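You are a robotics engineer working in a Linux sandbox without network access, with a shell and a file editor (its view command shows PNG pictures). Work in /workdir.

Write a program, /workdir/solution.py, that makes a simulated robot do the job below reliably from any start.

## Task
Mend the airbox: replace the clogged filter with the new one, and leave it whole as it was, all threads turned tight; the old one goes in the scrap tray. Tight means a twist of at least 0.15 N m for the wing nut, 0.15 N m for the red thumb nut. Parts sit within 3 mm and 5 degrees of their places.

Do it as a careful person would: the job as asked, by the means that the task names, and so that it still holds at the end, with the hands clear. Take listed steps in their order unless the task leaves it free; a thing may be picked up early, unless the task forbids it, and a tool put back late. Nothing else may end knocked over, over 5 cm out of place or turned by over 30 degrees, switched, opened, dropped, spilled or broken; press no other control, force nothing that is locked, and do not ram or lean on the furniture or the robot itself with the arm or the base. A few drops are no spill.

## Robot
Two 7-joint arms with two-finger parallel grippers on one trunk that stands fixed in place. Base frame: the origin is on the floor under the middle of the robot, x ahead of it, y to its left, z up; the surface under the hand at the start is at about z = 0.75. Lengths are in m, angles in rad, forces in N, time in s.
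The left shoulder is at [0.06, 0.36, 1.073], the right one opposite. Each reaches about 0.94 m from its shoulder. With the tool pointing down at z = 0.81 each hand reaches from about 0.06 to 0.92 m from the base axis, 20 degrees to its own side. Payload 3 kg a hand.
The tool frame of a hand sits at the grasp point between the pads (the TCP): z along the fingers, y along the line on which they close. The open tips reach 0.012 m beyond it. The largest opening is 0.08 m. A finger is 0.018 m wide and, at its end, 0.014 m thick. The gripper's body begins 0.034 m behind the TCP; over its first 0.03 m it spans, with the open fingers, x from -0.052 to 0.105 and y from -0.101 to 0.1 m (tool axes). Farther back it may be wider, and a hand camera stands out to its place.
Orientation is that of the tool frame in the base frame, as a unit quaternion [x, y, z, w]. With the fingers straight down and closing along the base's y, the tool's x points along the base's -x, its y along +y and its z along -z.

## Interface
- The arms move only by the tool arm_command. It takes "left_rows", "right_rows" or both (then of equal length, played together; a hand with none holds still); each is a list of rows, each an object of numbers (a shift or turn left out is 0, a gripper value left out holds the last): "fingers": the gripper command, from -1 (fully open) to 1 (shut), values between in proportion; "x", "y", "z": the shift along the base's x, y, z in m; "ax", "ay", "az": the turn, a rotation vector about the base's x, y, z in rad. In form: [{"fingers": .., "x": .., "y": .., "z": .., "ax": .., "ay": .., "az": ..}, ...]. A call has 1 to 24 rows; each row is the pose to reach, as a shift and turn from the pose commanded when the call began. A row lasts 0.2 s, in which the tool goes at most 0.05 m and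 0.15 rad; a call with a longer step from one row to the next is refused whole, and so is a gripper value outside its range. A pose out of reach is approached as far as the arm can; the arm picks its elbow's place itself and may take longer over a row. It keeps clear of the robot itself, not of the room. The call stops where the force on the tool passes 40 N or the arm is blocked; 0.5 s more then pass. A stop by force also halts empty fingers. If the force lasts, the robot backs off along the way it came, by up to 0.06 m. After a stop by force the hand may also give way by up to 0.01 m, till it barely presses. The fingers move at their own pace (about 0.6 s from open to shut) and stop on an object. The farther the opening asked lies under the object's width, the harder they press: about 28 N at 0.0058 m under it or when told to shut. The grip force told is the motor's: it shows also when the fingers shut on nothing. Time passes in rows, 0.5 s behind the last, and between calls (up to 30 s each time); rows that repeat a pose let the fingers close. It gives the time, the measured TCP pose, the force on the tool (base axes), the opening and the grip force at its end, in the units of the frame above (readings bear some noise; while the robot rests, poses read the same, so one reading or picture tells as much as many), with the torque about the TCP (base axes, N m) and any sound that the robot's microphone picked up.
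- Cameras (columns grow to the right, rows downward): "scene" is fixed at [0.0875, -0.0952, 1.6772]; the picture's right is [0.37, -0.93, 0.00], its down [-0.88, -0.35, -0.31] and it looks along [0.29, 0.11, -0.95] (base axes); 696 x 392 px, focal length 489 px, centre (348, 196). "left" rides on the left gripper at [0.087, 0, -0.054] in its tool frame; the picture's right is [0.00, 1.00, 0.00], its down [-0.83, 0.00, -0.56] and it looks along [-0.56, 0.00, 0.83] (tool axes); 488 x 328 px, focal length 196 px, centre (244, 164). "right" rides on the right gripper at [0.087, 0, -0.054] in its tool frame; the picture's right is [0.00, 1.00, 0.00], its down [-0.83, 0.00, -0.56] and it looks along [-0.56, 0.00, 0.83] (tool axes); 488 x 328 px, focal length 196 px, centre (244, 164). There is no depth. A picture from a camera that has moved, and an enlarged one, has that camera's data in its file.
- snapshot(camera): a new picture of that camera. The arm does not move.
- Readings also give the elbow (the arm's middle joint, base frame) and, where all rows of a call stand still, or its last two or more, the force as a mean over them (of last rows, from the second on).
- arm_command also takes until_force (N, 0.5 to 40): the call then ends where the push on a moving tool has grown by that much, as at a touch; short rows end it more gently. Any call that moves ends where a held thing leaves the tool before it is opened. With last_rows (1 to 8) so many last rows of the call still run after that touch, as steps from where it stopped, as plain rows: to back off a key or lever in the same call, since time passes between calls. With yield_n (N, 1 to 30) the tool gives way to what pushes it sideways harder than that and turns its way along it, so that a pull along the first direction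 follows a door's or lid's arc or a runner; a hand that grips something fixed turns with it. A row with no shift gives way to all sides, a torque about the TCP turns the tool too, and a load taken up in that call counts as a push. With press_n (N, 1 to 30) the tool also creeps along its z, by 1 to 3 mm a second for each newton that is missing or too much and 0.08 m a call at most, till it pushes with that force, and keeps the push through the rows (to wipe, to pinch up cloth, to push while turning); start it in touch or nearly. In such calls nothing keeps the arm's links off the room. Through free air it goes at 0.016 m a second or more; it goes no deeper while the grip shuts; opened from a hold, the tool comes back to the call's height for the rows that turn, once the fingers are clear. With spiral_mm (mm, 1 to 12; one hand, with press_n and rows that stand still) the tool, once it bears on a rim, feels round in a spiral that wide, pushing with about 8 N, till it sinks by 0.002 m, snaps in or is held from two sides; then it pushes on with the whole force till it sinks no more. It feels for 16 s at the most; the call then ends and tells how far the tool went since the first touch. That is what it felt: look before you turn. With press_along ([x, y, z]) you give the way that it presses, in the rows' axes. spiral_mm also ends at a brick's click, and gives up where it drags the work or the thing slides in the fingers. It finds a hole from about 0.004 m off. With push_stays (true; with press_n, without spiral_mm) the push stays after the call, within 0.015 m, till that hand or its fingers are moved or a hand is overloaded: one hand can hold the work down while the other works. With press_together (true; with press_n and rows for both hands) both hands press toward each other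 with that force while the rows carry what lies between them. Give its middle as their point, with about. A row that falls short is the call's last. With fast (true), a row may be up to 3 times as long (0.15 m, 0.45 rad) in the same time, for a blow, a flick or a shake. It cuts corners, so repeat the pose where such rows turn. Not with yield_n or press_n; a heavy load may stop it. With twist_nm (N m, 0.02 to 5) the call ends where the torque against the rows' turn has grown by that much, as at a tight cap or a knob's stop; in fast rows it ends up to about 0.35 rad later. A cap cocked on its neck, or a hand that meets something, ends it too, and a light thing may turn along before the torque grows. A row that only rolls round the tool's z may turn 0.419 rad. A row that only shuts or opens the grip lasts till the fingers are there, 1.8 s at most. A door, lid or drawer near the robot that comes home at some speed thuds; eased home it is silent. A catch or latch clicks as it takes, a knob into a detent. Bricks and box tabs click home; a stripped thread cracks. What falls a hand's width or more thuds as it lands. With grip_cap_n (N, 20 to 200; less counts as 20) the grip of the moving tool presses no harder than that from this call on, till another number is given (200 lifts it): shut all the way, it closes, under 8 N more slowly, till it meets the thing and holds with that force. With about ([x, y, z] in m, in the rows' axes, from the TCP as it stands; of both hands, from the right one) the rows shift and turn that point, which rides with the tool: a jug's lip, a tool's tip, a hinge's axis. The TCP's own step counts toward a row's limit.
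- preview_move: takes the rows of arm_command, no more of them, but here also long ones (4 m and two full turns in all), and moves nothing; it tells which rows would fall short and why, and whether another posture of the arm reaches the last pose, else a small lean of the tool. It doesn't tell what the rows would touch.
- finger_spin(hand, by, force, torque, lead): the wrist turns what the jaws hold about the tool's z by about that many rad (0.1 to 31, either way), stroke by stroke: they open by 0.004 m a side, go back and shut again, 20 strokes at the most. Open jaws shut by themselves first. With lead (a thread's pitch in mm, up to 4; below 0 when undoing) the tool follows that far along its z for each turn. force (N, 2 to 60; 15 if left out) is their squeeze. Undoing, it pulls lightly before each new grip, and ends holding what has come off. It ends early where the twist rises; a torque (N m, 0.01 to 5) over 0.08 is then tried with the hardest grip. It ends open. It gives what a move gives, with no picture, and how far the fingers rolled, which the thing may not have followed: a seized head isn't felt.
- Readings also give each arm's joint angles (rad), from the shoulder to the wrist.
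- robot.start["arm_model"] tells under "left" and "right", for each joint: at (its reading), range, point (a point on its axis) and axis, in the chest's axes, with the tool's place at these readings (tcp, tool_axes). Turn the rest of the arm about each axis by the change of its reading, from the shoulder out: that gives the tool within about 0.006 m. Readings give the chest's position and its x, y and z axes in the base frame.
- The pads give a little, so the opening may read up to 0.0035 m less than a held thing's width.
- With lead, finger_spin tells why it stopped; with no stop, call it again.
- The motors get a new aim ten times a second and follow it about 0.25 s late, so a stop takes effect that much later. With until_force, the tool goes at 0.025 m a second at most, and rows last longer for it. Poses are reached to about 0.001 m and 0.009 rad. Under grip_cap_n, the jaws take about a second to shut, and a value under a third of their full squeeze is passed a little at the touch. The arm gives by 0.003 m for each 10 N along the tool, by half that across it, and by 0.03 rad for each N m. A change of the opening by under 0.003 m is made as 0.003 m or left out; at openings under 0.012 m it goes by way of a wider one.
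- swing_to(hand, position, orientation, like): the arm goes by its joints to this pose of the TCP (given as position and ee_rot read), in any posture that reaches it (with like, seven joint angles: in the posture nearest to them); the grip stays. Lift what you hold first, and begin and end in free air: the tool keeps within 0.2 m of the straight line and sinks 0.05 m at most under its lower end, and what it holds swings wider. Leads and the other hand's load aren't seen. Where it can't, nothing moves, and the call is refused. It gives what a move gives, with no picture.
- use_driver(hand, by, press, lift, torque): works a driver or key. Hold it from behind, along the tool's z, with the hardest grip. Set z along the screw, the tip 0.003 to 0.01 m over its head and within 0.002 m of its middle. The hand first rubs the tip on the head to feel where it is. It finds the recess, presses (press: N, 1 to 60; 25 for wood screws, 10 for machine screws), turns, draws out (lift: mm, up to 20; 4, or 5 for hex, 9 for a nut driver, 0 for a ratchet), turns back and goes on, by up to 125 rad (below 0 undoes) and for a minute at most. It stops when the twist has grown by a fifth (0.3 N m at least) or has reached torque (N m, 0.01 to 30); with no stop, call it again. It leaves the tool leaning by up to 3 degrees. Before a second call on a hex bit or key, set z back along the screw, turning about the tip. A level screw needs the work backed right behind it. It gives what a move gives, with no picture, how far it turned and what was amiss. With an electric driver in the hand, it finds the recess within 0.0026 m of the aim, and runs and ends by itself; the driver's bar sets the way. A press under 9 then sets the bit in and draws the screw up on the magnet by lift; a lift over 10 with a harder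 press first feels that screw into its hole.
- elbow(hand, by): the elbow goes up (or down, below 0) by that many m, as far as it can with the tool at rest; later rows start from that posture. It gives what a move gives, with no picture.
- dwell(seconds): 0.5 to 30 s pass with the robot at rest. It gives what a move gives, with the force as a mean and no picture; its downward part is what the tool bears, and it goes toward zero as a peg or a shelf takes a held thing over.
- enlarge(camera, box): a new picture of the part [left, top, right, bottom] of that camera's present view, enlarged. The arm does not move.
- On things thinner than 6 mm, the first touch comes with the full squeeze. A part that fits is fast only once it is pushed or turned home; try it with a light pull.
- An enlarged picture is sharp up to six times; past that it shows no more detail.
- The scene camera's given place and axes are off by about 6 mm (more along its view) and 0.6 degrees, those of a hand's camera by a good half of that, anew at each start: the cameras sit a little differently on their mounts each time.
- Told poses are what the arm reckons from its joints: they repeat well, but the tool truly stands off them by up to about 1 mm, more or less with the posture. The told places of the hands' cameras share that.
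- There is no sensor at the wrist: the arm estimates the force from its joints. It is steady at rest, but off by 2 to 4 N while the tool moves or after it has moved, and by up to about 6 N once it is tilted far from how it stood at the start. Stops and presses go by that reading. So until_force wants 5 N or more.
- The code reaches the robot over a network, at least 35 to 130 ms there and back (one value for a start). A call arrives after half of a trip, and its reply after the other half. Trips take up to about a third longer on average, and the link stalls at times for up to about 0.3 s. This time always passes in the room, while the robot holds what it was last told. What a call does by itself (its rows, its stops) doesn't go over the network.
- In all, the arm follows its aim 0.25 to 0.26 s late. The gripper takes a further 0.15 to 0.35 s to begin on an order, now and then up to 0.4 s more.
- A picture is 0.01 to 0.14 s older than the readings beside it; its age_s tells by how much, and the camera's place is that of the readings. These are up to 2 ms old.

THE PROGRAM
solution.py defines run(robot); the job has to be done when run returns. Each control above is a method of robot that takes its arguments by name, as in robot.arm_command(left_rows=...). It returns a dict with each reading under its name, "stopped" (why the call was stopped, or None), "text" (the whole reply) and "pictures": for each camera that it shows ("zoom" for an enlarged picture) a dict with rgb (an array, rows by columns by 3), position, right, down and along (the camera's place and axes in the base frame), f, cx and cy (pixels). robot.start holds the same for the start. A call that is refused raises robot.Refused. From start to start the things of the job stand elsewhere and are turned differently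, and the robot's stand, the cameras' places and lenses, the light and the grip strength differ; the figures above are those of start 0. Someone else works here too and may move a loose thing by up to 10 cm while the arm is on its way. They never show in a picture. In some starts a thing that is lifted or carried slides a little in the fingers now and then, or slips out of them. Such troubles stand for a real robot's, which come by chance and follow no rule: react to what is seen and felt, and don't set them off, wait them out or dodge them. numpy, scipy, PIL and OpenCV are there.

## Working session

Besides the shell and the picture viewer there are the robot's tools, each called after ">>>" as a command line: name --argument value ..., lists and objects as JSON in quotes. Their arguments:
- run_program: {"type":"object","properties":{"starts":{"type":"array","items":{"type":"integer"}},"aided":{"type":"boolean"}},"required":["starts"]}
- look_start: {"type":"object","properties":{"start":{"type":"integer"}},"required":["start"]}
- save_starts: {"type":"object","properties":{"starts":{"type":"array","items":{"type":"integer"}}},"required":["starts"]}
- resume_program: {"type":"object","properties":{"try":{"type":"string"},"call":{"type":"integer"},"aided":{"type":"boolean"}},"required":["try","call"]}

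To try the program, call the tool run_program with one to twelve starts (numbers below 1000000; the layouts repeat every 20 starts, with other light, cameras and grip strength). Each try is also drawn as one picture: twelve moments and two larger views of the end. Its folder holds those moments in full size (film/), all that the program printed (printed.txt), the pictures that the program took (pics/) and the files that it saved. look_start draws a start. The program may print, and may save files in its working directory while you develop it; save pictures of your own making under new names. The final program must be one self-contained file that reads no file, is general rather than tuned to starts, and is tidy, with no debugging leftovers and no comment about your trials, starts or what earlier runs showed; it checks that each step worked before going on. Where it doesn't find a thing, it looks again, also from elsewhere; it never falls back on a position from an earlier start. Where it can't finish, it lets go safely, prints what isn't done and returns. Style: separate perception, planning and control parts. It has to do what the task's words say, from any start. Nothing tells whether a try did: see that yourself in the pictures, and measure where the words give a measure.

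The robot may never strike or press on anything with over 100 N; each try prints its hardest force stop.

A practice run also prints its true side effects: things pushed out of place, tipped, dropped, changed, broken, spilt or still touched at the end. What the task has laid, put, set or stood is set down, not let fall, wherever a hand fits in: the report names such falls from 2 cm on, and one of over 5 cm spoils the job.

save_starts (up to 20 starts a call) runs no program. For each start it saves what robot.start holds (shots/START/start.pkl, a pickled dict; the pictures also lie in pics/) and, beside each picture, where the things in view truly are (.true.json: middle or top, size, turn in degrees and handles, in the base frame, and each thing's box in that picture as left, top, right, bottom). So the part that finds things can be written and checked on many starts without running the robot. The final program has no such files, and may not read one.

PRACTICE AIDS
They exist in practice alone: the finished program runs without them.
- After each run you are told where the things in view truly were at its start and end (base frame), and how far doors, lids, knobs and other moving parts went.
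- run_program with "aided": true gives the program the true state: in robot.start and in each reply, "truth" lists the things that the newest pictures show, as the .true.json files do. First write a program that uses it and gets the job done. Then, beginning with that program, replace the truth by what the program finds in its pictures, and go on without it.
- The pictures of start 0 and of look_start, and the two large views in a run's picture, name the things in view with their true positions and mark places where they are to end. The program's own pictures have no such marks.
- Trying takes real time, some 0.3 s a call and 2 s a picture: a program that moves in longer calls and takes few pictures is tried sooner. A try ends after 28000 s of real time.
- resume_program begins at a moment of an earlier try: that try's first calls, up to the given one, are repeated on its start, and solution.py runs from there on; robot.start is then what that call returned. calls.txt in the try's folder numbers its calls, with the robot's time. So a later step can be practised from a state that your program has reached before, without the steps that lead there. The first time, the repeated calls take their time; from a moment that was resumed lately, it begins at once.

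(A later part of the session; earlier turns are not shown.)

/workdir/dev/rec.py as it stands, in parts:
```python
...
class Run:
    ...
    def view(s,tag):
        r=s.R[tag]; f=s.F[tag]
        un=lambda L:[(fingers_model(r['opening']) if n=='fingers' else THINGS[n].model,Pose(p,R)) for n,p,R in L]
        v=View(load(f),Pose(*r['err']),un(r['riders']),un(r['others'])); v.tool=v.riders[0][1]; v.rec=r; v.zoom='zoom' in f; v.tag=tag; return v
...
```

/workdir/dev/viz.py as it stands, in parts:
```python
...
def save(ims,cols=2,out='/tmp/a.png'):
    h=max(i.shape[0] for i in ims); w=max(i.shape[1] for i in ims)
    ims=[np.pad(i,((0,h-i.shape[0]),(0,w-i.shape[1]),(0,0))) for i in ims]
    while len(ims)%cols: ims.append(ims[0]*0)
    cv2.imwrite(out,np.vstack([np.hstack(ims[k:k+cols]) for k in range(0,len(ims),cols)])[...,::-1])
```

View /tmp/a.png

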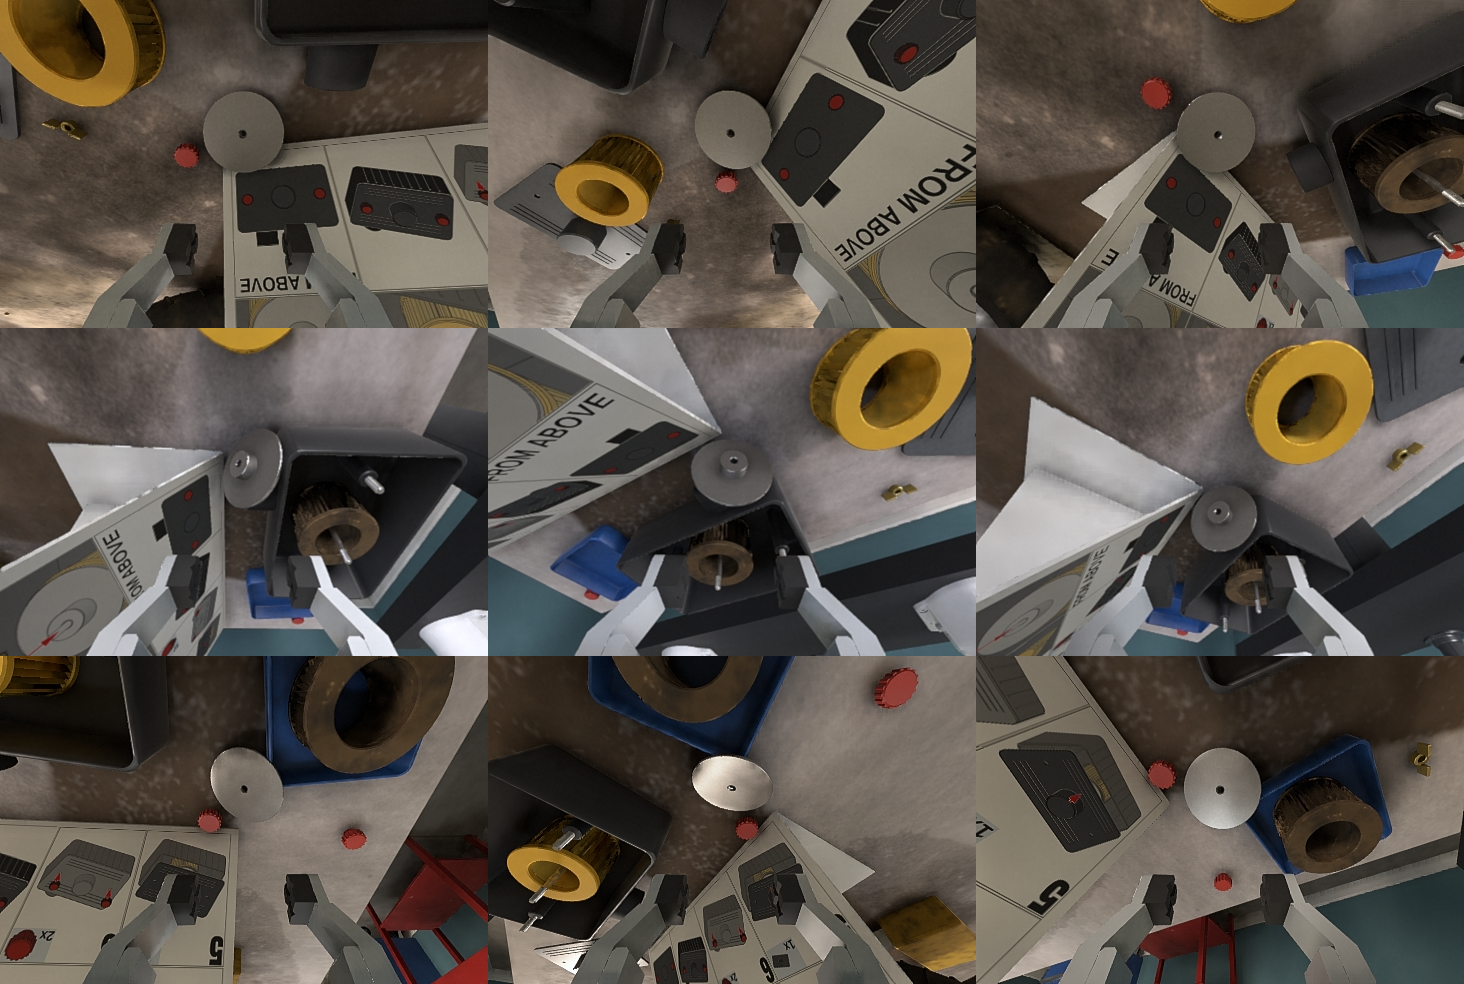

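```bash
cd /workdir && python3 - <<'E'
import sys; sys.path.insert(0,'dev')
from rec import *
from PIL import Image
R=Run('075_start181'); tags=sorted(R.R); print([(t,'z' if 'zoom' in R.F[t] else 'f') for t in tags][:44])
sel=[t for t in tags if t>=55][:9]
ims=[R.view(t).rgb for t in sel]
Image.fromarray(np.vstack([np.hstack(ims[i:i+3]) for i in (0,3,6)])).save('/tmp/a.png')
E
```

```text
[(5, 'f'), (7, 'f'), (9, 'f'), (10, 'z'), (12, 'f'), (13, 'z'), (16, 'f'), (17, 'z'), (20, 'f'), (21, 'z'), (24, 'f'), (25, 'z'), (27, 'f'), (28, 'z'), (31, 'f'), (33, 'f'), (35, 'f'), (37, 'f'), (39, 'f'), (41, 'f'), (42, 'z'), (44, 'f'), (45, 'z'), (48, 'f'), (49, 'z'), (52, 'f'), (53, 'z'), (56, 'f'), (57, 'z'), (59, 'f'), (60, 'z'), (63, 'f'), (64, 'z'), (69, 'f'), (70, 'z'), (73, 'f'), (74, 'z'), (77, 'f'), (78, 'z'), (83, 'f'), (86, 'f'), (90, 'f'), (95, 'f'), (96, 'z')]
```

View /tmp/a.png

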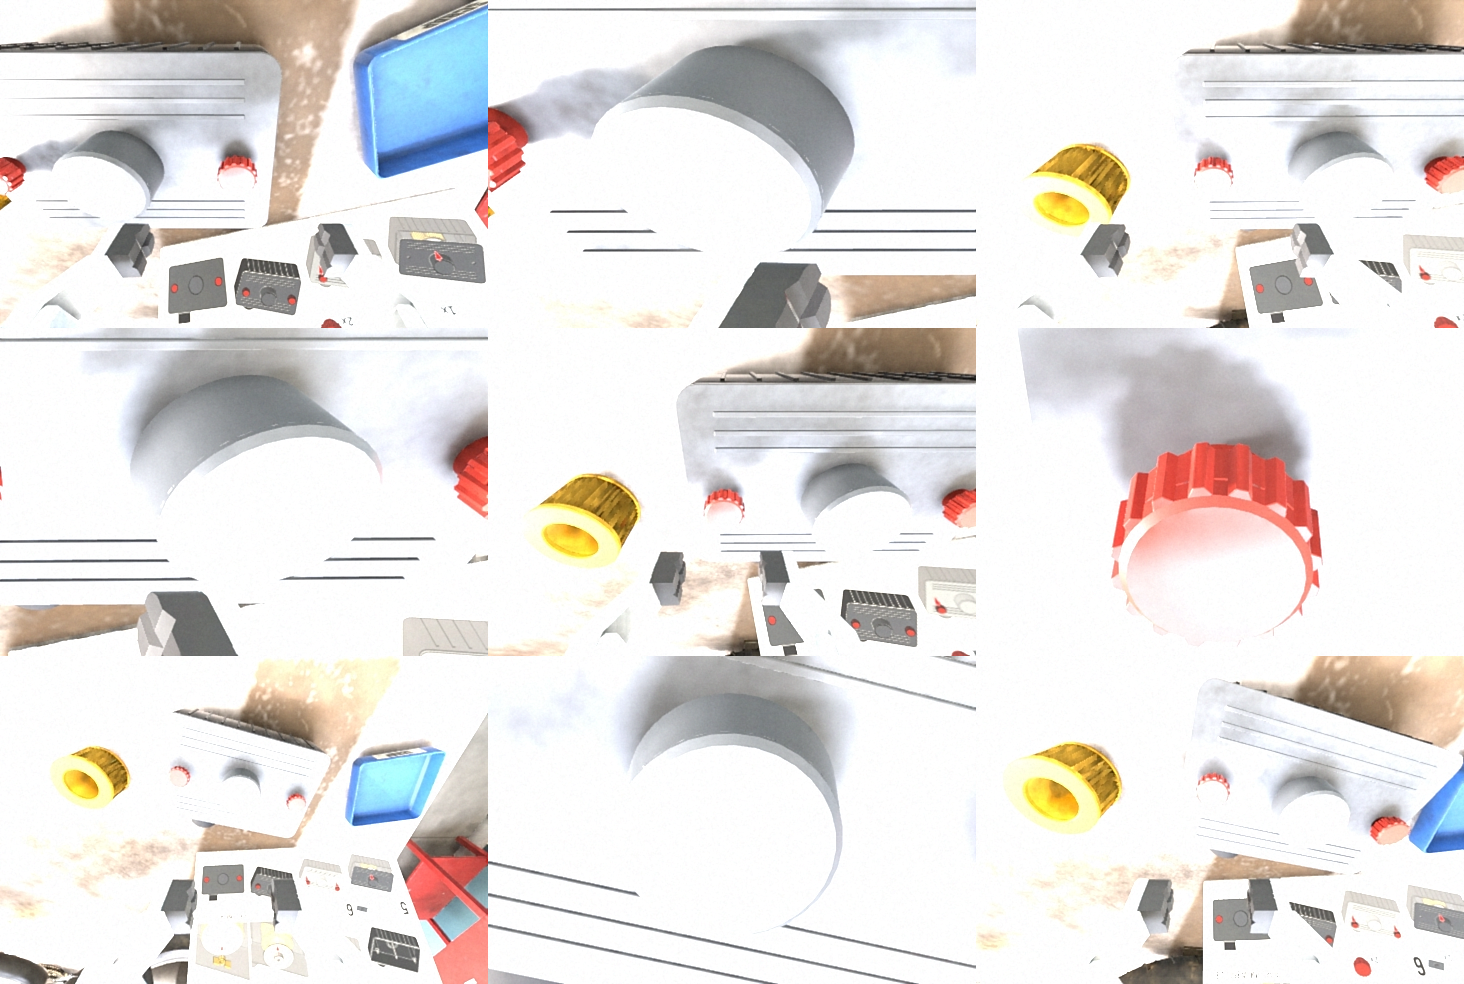

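```bash
cd /workdir && python3 dev/final.py && wc -l solution.py src/*.py
```

```text
unused in no_handicap {'pose'}
unused in any_grips {'world'}
unused in flanks {'eye'}
never used: []
undefined: []
2678 lines; longest 128
  2677 solution.py
    77 src/1_geometry.py
   246 src/2_models.py
   446 src/3_perception.py
   717 src/4_planning.py
   278 src/5_control.py
   940 src/6_job.py
  5381 total
```

```bash
cd /workdir && cat src/3_perception.py
```

```text
# ----------------------------------------------------------------------------
# Perception
# ----------------------------------------------------------------------------


def ramp(values, low, high):
    return np.clip((values - low) / (high - low), 0, 1)


class View:
    """A picture with its camera, and the (model, pose) pairs that ride on the hand or stand about."""

    def __init__(self, picture, mount_error=None, riders=(), others=()):
        self.rgb = np.asarray(picture["rgb"])
        self.f, self.centre = picture["f"], np.array([picture["cx"], picture["cy"]]) - 0.5
        axes = np.array([picture["right"], picture["down"], picture["along"]], float).T
        self.told = Pose(picture["position"], Rotation.from_matrix(axes).as_matrix())
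        self.pose = self.told * (mount_error or Pose())
        self.riders, self.blockers = list(riders), [*riders, *others]
        self.size = np.array(self.rgb.shape[1::-1])
        self.tone = cv2.GaussianBlur(np.log(self.rgb.astype(np.float32) + 30), (0, 0), 0.7)
        self._maps = {}

    def project(self, points):
        q = self.pose.local(points)
        return self.centre + self.f * q[..., :2] / np.maximum(q[..., 2:], 1e-3)

    def shows(self, points, border=3):
        pixels = self.project(points)
        return ((pixels > border) & (pixels < self.size - 1 - border)).all(-1)

    def at_height(self, pixels, z):
        """Where the rays of these pixels meet the level z."""
        flat = (np.asarray(pixels, float) - self.centre) / self.f
        rays = np.concatenate([flat, np.ones_like(flat[..., :1])], -1) @ self.pose.R.T
        return self.pose.p + rays * (z - self.pose.p[2]) / np.minimum(rays[..., 2:], -1e-3)

    def scale(self, point):
        """Pixels to the metre at that point."""
        return self.f / max(self.pose.local(point)[2], 0.02)

    def normals(self, points, tangents):
        along = self.project(points + 1e-4 * tangents) - self.project(points)
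        along /= np.linalg.norm(along, axis=-1, keepdims=True) + 1e-12
        return np.stack([-along[..., 1], along[..., 0]], -1)

    def sample(self, image, points):
        """The image's values where the points show; 0 outside the picture."""
        pixels = np.rint(self.project(points)).astype(int)
        u, v = pixels[..., 0], pixels[..., 1]
        inside = (u >= 0) & (u < self.size[0]) & (v >= 0) & (v < self.size[1])
        return image[v * inside, u * inside] * inside

    def beside(self, things):
        """1 at the pixels that none of the (model, pose) pairs covers."""
        mask = np.ones(self.rgb.shape[:2], np.uint8)
        for model, pose in things:
            for solid in model.solids:
                pixels = np.clip(self.project(pose.apply(solid.hull)), -1e4, 1e4).astype(np.int32)
                cv2.fillConvexPoly(mask, cv2.convexHull(pixels), 0)
        return mask.astype(np.float32)

    def clear(self, but=None):
        """1 at the pixels that nothing on the hand covers."""
        riders = [(model, pose) for model, pose in self.riders if model is not but]
        key = ("clear", len(riders))
        if key not in self._maps:
            self._maps[key] = self.beside(riders)
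        return self._maps[key]

    def tint(self, name):
        """Per pixel how much it has that colour (0 to 1)."""
        if name not in self._maps:
            r, g, b = np.log(cv2.GaussianBlur(self.rgb.astype(np.float32), (0, 0), 0.7) + 6).transpose(2, 0, 1)
            redness, yellowness = r - g, g - b
            washed_out = ramp(r, np.log(245), np.log(258))  # where the red channel is full, red looks paler than it is
            self._maps[name] = {
                "red": ramp(redness * (1 + washed_out) - 0.4 * np.maximum(yellowness, 0), 0.22, 0.42),
                "yellow": ramp(yellowness - 0.5 * redness, 0.45, 0.7),
                "brass": ramp(yellowness - redness, 0.18, 0.38),
                "blue": ramp(-redness - yellowness, 0.3, 0.6),
            }[name]
        return self._maps[name]

    def edge_field(self, blur):
        """Per pixel the doubled angle of the colour gradient, as a complex number: near 1 in size on clean edges."""
        blur = round(max(blur, 0.7) * 2) / 2
        if blur not in self._maps:
            tone = cv2.GaussianBlur(self.tone, (0, 0), max(0.5, 0.4 * blur))
            gx, gy = (cv2.Scharr(tone, cv2.CV_32F, *d) / 32 for d in ((1, 0), (0, 1)))
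            power = (gx * gx + gy * gy).sum(2)
            floor = 6 * np.percentile(power, 40) + 1e-6
            real, imaginary, power = (cv2.GaussianBlur(image, (0, 0), blur) for image in
                                      ((gx * gx - gy * gy).sum(2), 2 * (gx * gy).sum(2), power))
            self._maps[blur] = ((real + 1j * imaginary) / (power + floor)).astype(np.complex64)
        return self._maps[blur]

    def agreement(self, points, tangents, blur=1.0, shifts=np.zeros((1, 3))):
        """For each shift and edge point how well the picture shows such an edge there (-1 to 1)."""
        n = self.normals(points, tangents)
        field = self.sample(self.edge_field(blur), points + shifts[:, None])
        return (field * (n[:, 0] - 1j * n[:, 1]) ** 2).real

    def nearest_edges(self, pixels, normals, reach):
        """Along each normal, the offset of the likeliest edge (pixels) and a weight for it."""
        offsets = np.arange(-np.ceil(2 * reach) - 1, np.ceil(2 * reach) + 1.1, 0.5)
        side = np.stack([normals[:, 1], -normals[:, 0]], -1)
        profile = 0
        for k in (-1.5, 0, 1.5):
            at = (pixels + k * side)[:, None] + offsets[:, None] * normals[:, None]
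            at = at.astype(np.float32)
            profile = profile + cv2.remap(self.tone, at[..., 0], at[..., 1], cv2.INTER_CUBIC,
                                          borderMode=cv2.BORDER_REPLICATE) / 3
        slope = np.linalg.norm(profile[:, 2:] - profile[:, :-2], axis=2)
        before, here, after = slope[:, :-2], slope[:, 1:-1], slope[:, 2:]
        offsets = offsets[2:-2]
        strength = here / (here + 0.06)
        merit = ((here >= before) & (here > after)) * strength * np.exp(-0.5 * (offsets / reach) ** 2)
        k, rows = merit.argmax(1), np.arange(len(pixels))
        a, b, c = before[rows, k], here[rows, k], after[rows, k]
        fine = np.clip(0.25 * (a - c) / np.minimum(a - 2 * b + c, -1e-9), -0.25, 0.25)
        return offsets[k] + fine, strength[rows, k] ** 2 * (merit[rows, k] > 0)


ALL_WAYS = np.eye(6)
ON_A_LEVEL = ALL_WAYS[[0, 1, 5]]
ON_A_LEVEL_ROUND = ALL_WAYS[[0, 1]]


def solve_edges(place, count, reaches):
    """Fit parameters so that model edges lie on picture edges.

    place(x) gives a list of (view, points, tangents); reaches are the search widths in metres.
    """
    x = np.zeros(count)
    for reach in reaches:
        targets = []
        for view, points, tangents in place(x):
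            pixels, normals = view.project(points), view.normals(points, tangents)
            width = max(reach * view.scale(points.mean(0)), 1.0)
            offsets, weights = view.nearest_edges(pixels, normals, width)
            targets.append((pixels + offsets[:, None] * normals, normals, weights, width))

        def misses(x):
            return np.concatenate([((view.project(points) - goal) * normals).sum(1) / width
                                   for (view, points, _), (goal, normals, _, width) in zip(place(x), targets)])

        weights = np.concatenate([t[2] for t in targets])
        miss = misses(x)
        slopes = np.array([(misses(x + 1e-5 * e) - miss) / 1e-5 for e in np.eye(count)]).T
        step = np.zeros(count)
        for softness in (1.0, 0.6, 0.4, 0.4):
            w = weights / (1 + ((miss + slopes @ step) / softness) ** 2) ** 2
            normal = slopes.T @ (w[:, None] * slopes)
            step = -np.linalg.solve(normal + 1e-4 * np.diag(np.diag(normal)) + 30 * np.eye(count),
                                    slopes.T @ (w * miss))
        x = x + step
    return x


def likeness(model, pose, views, shifts=np.zeros((1, 3)), slack=0.0, most=400):
    """How well the views show the model at the pose moved by each shift: about 0 by chance, 1 at best."""
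    edges = paint = shown = expected = 0
    for view in views:
        points, tangents = model.seen_edges(pose, view) if len(shifts) == 1 else model.facing_edges(pose, view.pose.p)
        every = len(points) // most + 1
        points, tangents = pose.apply(points[::every]), tangents[::every] @ pose.R.T
        mask = view.clear(model)
        clear = view.sample(mask, points + shifts[:, None]) if len(shifts) > 1 else np.ones((1, len(points)))
        marks = view.agreement(points, tangents, max(1.0, slack * view.scale(pose.p)), shifts)
        edges, shown, expected = edges + (marks * clear).sum(1), shown + clear.sum(1), expected + len(points)
        if model.tint:
            spots = pose.apply(model.paint) + shifts[:, None]
            share = view.sample(view.tint(model.tint) * mask, spots).sum(1) / (view.sample(mask, spots).sum(1) + 0.5)
            paint = paint + share * clear.sum(1)
    count = np.maximum(shown, 0.5 * expected) + 5
    return (edges + paint) / (2 * count) if model.tint else edges / count


def spill(model, pose, view):
    """How much of the band round the model's outline has its colour too, where nothing else accounts for that."""
    corners = np.clip(view.project(pose.apply(model.hull)), -1e4, 1e4).astype(np.int32)
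    outside = cv2.fillConvexPoly(np.ones(view.rgb.shape[:2], np.uint8), cv2.convexHull(corners), 0)
    distance = cv2.distanceTransform(outside, cv2.DIST_L2, 3) / view.scale(pose.p)
    coloured = [b for b in view.blockers if b[0].tint and b[0] is not model]
    band = (distance > 0.0015) & (distance < 0.005) & (view.beside(coloured) > 0)
    return float((view.tint(model.tint) * band).sum() / (band.sum() + 1))


def refine(model, pose, views, ways, reach=0.002):
    """Move the pose in the given ways (rows: shift, turn) onto the edges that the views show."""
    for reaches in (reach * np.array([1, 1, 0.6, 0.6]), np.minimum(0.6 * reach, [0.0007, 0.0005, 0.0004, 0.0003, 0.0003])):
        seen = [(view, *model.seen_edges(pose, view)) for view in views]
        seen = [s for s in seen if len(s[1]) >= 8]
        if not seen:
            break

        def shifted(x, start=pose):
            return start.moved(*np.split(x @ ways, 2))

        def place(x):
            at = shifted(x)
            return [(view, at.apply(points), tangents @ at.R.T) for view, points, tangents in seen]

        pose = shifted(solve_edges(place, len(ways), reaches))
    return pose


def grid(span, step, first, second):
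    """Shifts that fill a square in the plane of two axes."""
    ticks = np.arange(-span, span + step / 2, step)
    return (ticks[:, None, None] * np.asarray(first) + ticks[:, None] * np.asarray(second)).reshape(-1, 3)


def no_handicap(pose):
    return 0.0


def best_match(model, views, guesses, shifts, step, ways, keep, handicap=no_handicap):
    """Try every shift of every guess and refine the best few; a handicap of 1 rules a pose out.

    Gives the best pose and its score.
    """
    found = []
    for pose in guesses:
        scores = likeness(model, pose, views, shifts, 0.6 * step, most=90)
        found += [(scores[k], pose.moved(shifts[k])) for k in np.argsort(-scores)[:8]]
    starts = []
    for _, pose in sorted(found, key=lambda f: -f[0]):
        if len(starts) < keep and all(np.abs(pose.apply(model.hull) - other.apply(model.hull)).max() > 2.5 * step
                                      for other in starts) and handicap(pose) < 1:
            starts.append(pose)
    found = []
    for start in starts:
        pose = refine(model, start, views, ways, step)
        spilt = np.mean([spill(model, pose, view) for view in views]) if model.tint else 0.0
        found.append((pose, float(likeness(model, pose, views)[0] - handicap(pose) - min(0.6 * spilt, 0.12))))
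    return max(found, key=lambda f: f[1], default=(guesses[0], 0.0))


def tiled(views, guesses, span, step):
    """Guesses and shifts that cover the level square round each guess, in tiles over which the model looks alike."""
    distance = min(np.linalg.norm(view.pose.p - guesses[0].p) for view in views)
    tiles = int(np.ceil(span / (0.2 * distance)))
    middles = (2 * np.arange(tiles) + 1 - tiles) * span / tiles
    return ([guess.moved((x, y, 0)) for x, y, guess in product(middles, middles, guesses)],
            grid(span / tiles, step, (1, 0, 0), (0, 1, 0)))


def search(model, views, guess, span, swing=np.pi, step=None, keep=4, handicap=no_handicap):
    """Find the model on the level of the guess, within span of it and turned by swing at most."""
    step = step or max(model.radius / 25, 2 / max(view.scale(guess.p) for view in views), span / 40)
    angles = [0.0]
    if model.symmetry:
        swing = min(swing, model.symmetry / 2)
        angles = np.linspace(-swing, swing, 2 * int(np.ceil(swing * model.radius / step / 1.5)) + 1)
    guesses, shifts = tiled(views, [guess.moved(spin=(0, 0, angle)) for angle in angles], span, step)
    return best_match(model, views, guesses, shifts, step, ON_A_LEVEL if model.symmetry else ON_A_LEVEL_ROUND, keep, handicap)


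def search_lying(model, views, guesses, span, heights, step, allowed):
    """Find the model lying like one of the guesses, within span of it and at one of the heights over it."""
    def ruled_out(pose):
        """A flat thing that no view faces is not told from any straight edge."""
        eyes = pose.local([view.pose.p for view in views])
        edge_on = model.height < model.radius / 2 and (np.abs(eyes[:, 2]) < 0.3 * np.linalg.norm(eyes, axis=1)).all()
        return float(edge_on or not allowed(pose))

    guesses, shifts = tiled(views, guesses, span, step)
    shifts = np.vstack([shifts + height * UP for height in heights])
    rough = best_match(model, views, guesses, shifts, step, ALL_WAYS, 12, ruled_out)
    polished = best_match(model, views, rough[:1], np.zeros((1, 3)), 2 * step, ALL_WAYS, 1, ruled_out)
    return polished if polished[1] > rough[1] + 0.02 else rough


def search_in_hand(model, views, tool, hold, rolls, span=0.006):
    """Find how the model lies between the fingers, having slid or swung from the hold (its pose in the tool frame)."""
    x, y, z = tool.R.T
    still = np.zeros(3)
    ways = [np.r_[axis, still] for axis in (x, y, z)] + [np.r_[still, z]] * bool(model.symmetry)
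    step = max(model.radius / 80, 0.0004, span / 20)

    def crosswise(pose):
        return 0.09 * min(abs(tool.local(pose.p)[0] - hold.p[0]) / span, 1)

    def match(pitches, ways):
        guesses = [tool * Pose(R=turn((0, pitch, 0))) * hold * Pose(R=turn((0, 0, roll)))
                   for pitch in pitches for roll in rolls]
        return best_match(model, views, guesses, grid(span, step, x, z), step, np.array(ways), 5, crosswise)

    slid, swung = match([0], ways), match(np.linspace(-0.21, 0.21, 7), ways + [np.r_[still, y]])
    return swung if swung[1] > slid[1] + 0.04 else slid


def search_swung(model, views, tool, hold):
    """The same for a large part that something has pushed far round between the fingers."""
    rolls = np.linspace(-0.4, 0.4, 17) if model.symmetry else [0]
    guesses = [tool * Pose(R=turn((0, pitch, 0))) * hold * Pose(R=turn((0, 0, roll)))
               for pitch in np.linspace(-0.9, 0.9, 27) for roll in rolls]
    step = model.radius / 30
    return best_match(model, views, guesses, grid(0.004, step, tool.R[:, 0], tool.R[:, 2]), step, ALL_WAYS, 8)


def search_on_stud(model, views, seat, swing):
    """Find a nut anywhere on the length of its stud."""
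    shifts = np.vstack([grid(0.003, 0.0006, (1, 0, 0), (0, 1, 0)) + (0, 0, z) for z in np.arange(-0.001, 0.009, 0.001)])
    angles = np.linspace(-swing, swing, 2 * int(swing / 0.07) + 1) if model.symmetry else [0]
    ways = ALL_WAYS[[0, 1, 2, 5] if model.symmetry else [0, 1, 2]]
    return best_match(model, views, [seat.moved(spin=(0, 0, a)) for a in angles], shifts, 0.0006, ways, 5)


def blobs(view, tint, z, smallest, largest, known=()):
    """Places on the level z of the patches of that colour whose area (square metres) is within the bounds.

    Patches on those of the known (model, pose) pairs that may show the same colour do not count.
    """
    mask, alike = np.ones(view.rgb.shape[:2], np.float32), ("brass", "yellow", "red") if tint == "brass" else (tint,)
    for model, pose in sorted(known, key=lambda k: k[1].p[2]):
        mask[view.beside([(model, pose)]) == 0] = model.tint not in alike
    mask = view.clear() * cv2.erode(mask, np.ones((5, 5)))
    count, _, stats, middles = cv2.connectedComponentsWithStats((view.tint(tint) * mask > 0.5).astype(np.uint8))
    places = [(view.at_height(middles[k], z), stats[k, cv2.CC_STAT_AREA]) for k in range(1, count)]
    places.sort(key=lambda p: -p[1])
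    return [place for place, area in places if smallest < area / view.scale(place) ** 2 < largest]


def crossing(eyes, marks):
    """The point nearest to the lines from the eyes through the marks, and by how much the lines miss it."""
    ways = [(mark - eye) / np.linalg.norm(mark - eye) for eye, mark in zip(eyes, marks)]
    across = [np.eye(3) - np.outer(way, way) for way in ways]
    point = np.linalg.pinv(sum(across)) @ sum(a @ eye for a, eye in zip(across, eyes))
    return point, max(np.linalg.norm(a @ (point - eye)) for a, eye in zip(across, eyes))


def find_coloured(model, views, z):
    """The best match of a coloured thing that stands on the level z, anywhere in the views."""
    area = np.pi * model.radius ** 2
    places = [p for view in views for p in blobs(view, model.tint, z + 0.8 * model.height, 0.15 * area, 3 * area)[:4]]
    found = [search(model, views, Pose((*p[:2], z)), 0.6 * model.radius, keep=1) for p in places if p[0] < 0.8]
    return max(found, key=lambda f: f[1], default=(None, 0.0))


def find_closed_box(cover, views):
    """The cover on the box, by its two red nuts. Gives its pose and likeness."""
    found = []
    for view in views:
        nuts = blobs(view, "red", BENCH + RIM + 0.018, 0.0002, 0.0012)[:8]
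        for a, b in product(nuts, nuts):
            if abs(np.linalg.norm(a - b) - 2 * STUD_Y) < 0.015 and a[1] > b[1]:
                guess = Pose.level(*(a + b)[:2] / 2, BENCH + RIM, np.arctan2(b[0] - a[0], a[1] - b[1]))
                pose = refine(cover, guess, [view], ON_A_LEVEL, 0.005)
                found.append((pose, float(likeness(cover, pose, [view], slack=0.003)[0])))
    return max(found, key=lambda f: f[1], default=(None, 0.0))


def find_bench_corner(views, box, tray):
    """The bench's front left corner, from the edges where its light top ends: before the box and left of the tray.

    Gives its pose and the weaker edge's contrast.
    """
    def contrast(points, inward):
        total = 0
        for view in views:
            tone = view.tone.mean(2)
            inner, outer = points + 0.005 * inward, points - 0.005 * inward
            shown = view.sample(view.clear(), inner) * view.sample(view.clear(), outer)
            total = total + (np.clip(view.sample(tone, inner) - view.sample(tone, outer), 0, 0.3) * shown).mean(1)
        return total / 0.3 / len(views)

    found = []
    for yaw in np.arange(-0.2, 0.201, 0.02):
        frame = Pose.level(box.p[0], box.p[1], BENCH, yaw)
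        fronts = np.arange(-0.35, -0.06, 0.002)
        lefts = max(frame.local(tray.p)[1], 0.05) + np.arange(0.04, 0.35, 0.002)
        front = contrast(frame.apply([[(x, y, 0) for y in np.arange(-0.45, 0.25, 0.01)] for x in fronts]), frame.R[:, 0])
        x0 = fronts[front.argmax()]
        left = contrast(frame.apply([[(x0 + x, y, 0) for x in np.arange(0, 0.25, 0.01)] for y in lefts]), -frame.R[:, 1])
        found.append((frame * Pose((x0, lefts[left.argmax()], 0)), front.max(), left.max()))
    pose, front, left = max(found, key=lambda f: 2 * f[1] + f[2])
    return pose, float(min(front, left))


def fit_mount(views, model, pose, error):
    """Fit the hand camera's error on its mount and the model's pose together."""
    for reaches in ([0.006, 0.005, 0.004, 0.003, 0.002], [0.0015, 0.001, 0.0007], [0.0005, 0.0004, 0.0003, 0.0003]):
        for view in views:
            view.pose = view.told * error
        chosen = [view for view in views if view.scale(pose.p) * reaches[0] < 15]
        seen = [(view, *model.seen_edges(pose, view)) for view in chosen]
        seen = [s for s in seen if len(s[1]) >= 8]
        if not seen:
            break

        def changed(x, error=error, pose=pose):
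            return error.moved(x[:3], x[3:6]), pose.moved((x[6], x[7], 0), (0, 0, x[8]))

        def place(x):
            mount, at = changed(x)
            for view in views:
                view.pose = view.told * mount
            return [(view, at.apply(points), tangents @ at.R.T) for view, points, tangents in seen]

        x = solve_edges(place, 9, reaches)
        place(x)
        error, pose = changed(x)
    return error, pose


def calibrate(ahead, reverse, others, model, pose):
    """Find the hand camera's true place on its mount from views of one thing.

    The reverse views are taken half a turn of the hand from those ahead, which doubles the sideways error.
    Gives the mount's error, the thing's pose and the least likeness among the views.
    """
    def slid(shift):
        """Camera and thing shifted together on the level, which looks the same in the views ahead."""
        return error.moved(ahead[-1].told.R.T @ shift), pose.moved(shift)

    error, pose = fit_mount(ahead, model, pose, Pose())
    error, pose = slid(ahead[-1].told.R @ error.p * (-1, -1, 0))
    for view in reverse:
        view.pose = view.told * error
    error, pose = slid((search(model, reverse, pose, 0.028, 0.03, 0.001)[0].p - pose.p) / 2)
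    views = ahead + reverse + others
    error, pose = fit_mount(views, model, pose, error)
    return error, pose, min(float(likeness(model, pose, [view])[0]) for view in views)


class Camera:
    """A hand camera, with what has been learnt about its place on the mount."""

    def __init__(self, robot, name):
        self.robot, self.name, self.error = robot, name, Pose()

    def view(self, riders, others):
        return View(self.robot.snapshot(camera=self.name)["pictures"][self.name], self.error, riders, others)

    def close_up(self, view, point, radius):
        """An enlarged picture of the ball of that radius, while the hand still stands as for the view."""
        half = view.size / view.size[1] * np.clip(radius * view.scale(point), view.size[1] / 12, view.size[1] / 2)
        middle = np.clip(view.project(point) + 0.5, half, view.size - half)
        box = np.rint(np.r_[middle - half, middle + half]).astype(int).tolist()
        picture = self.robot.enlarge(camera=self.name, box=box)["pictures"]["zoom"]
        return View(picture, self.error, view.riders, view.blockers[len(view.riders):])
```

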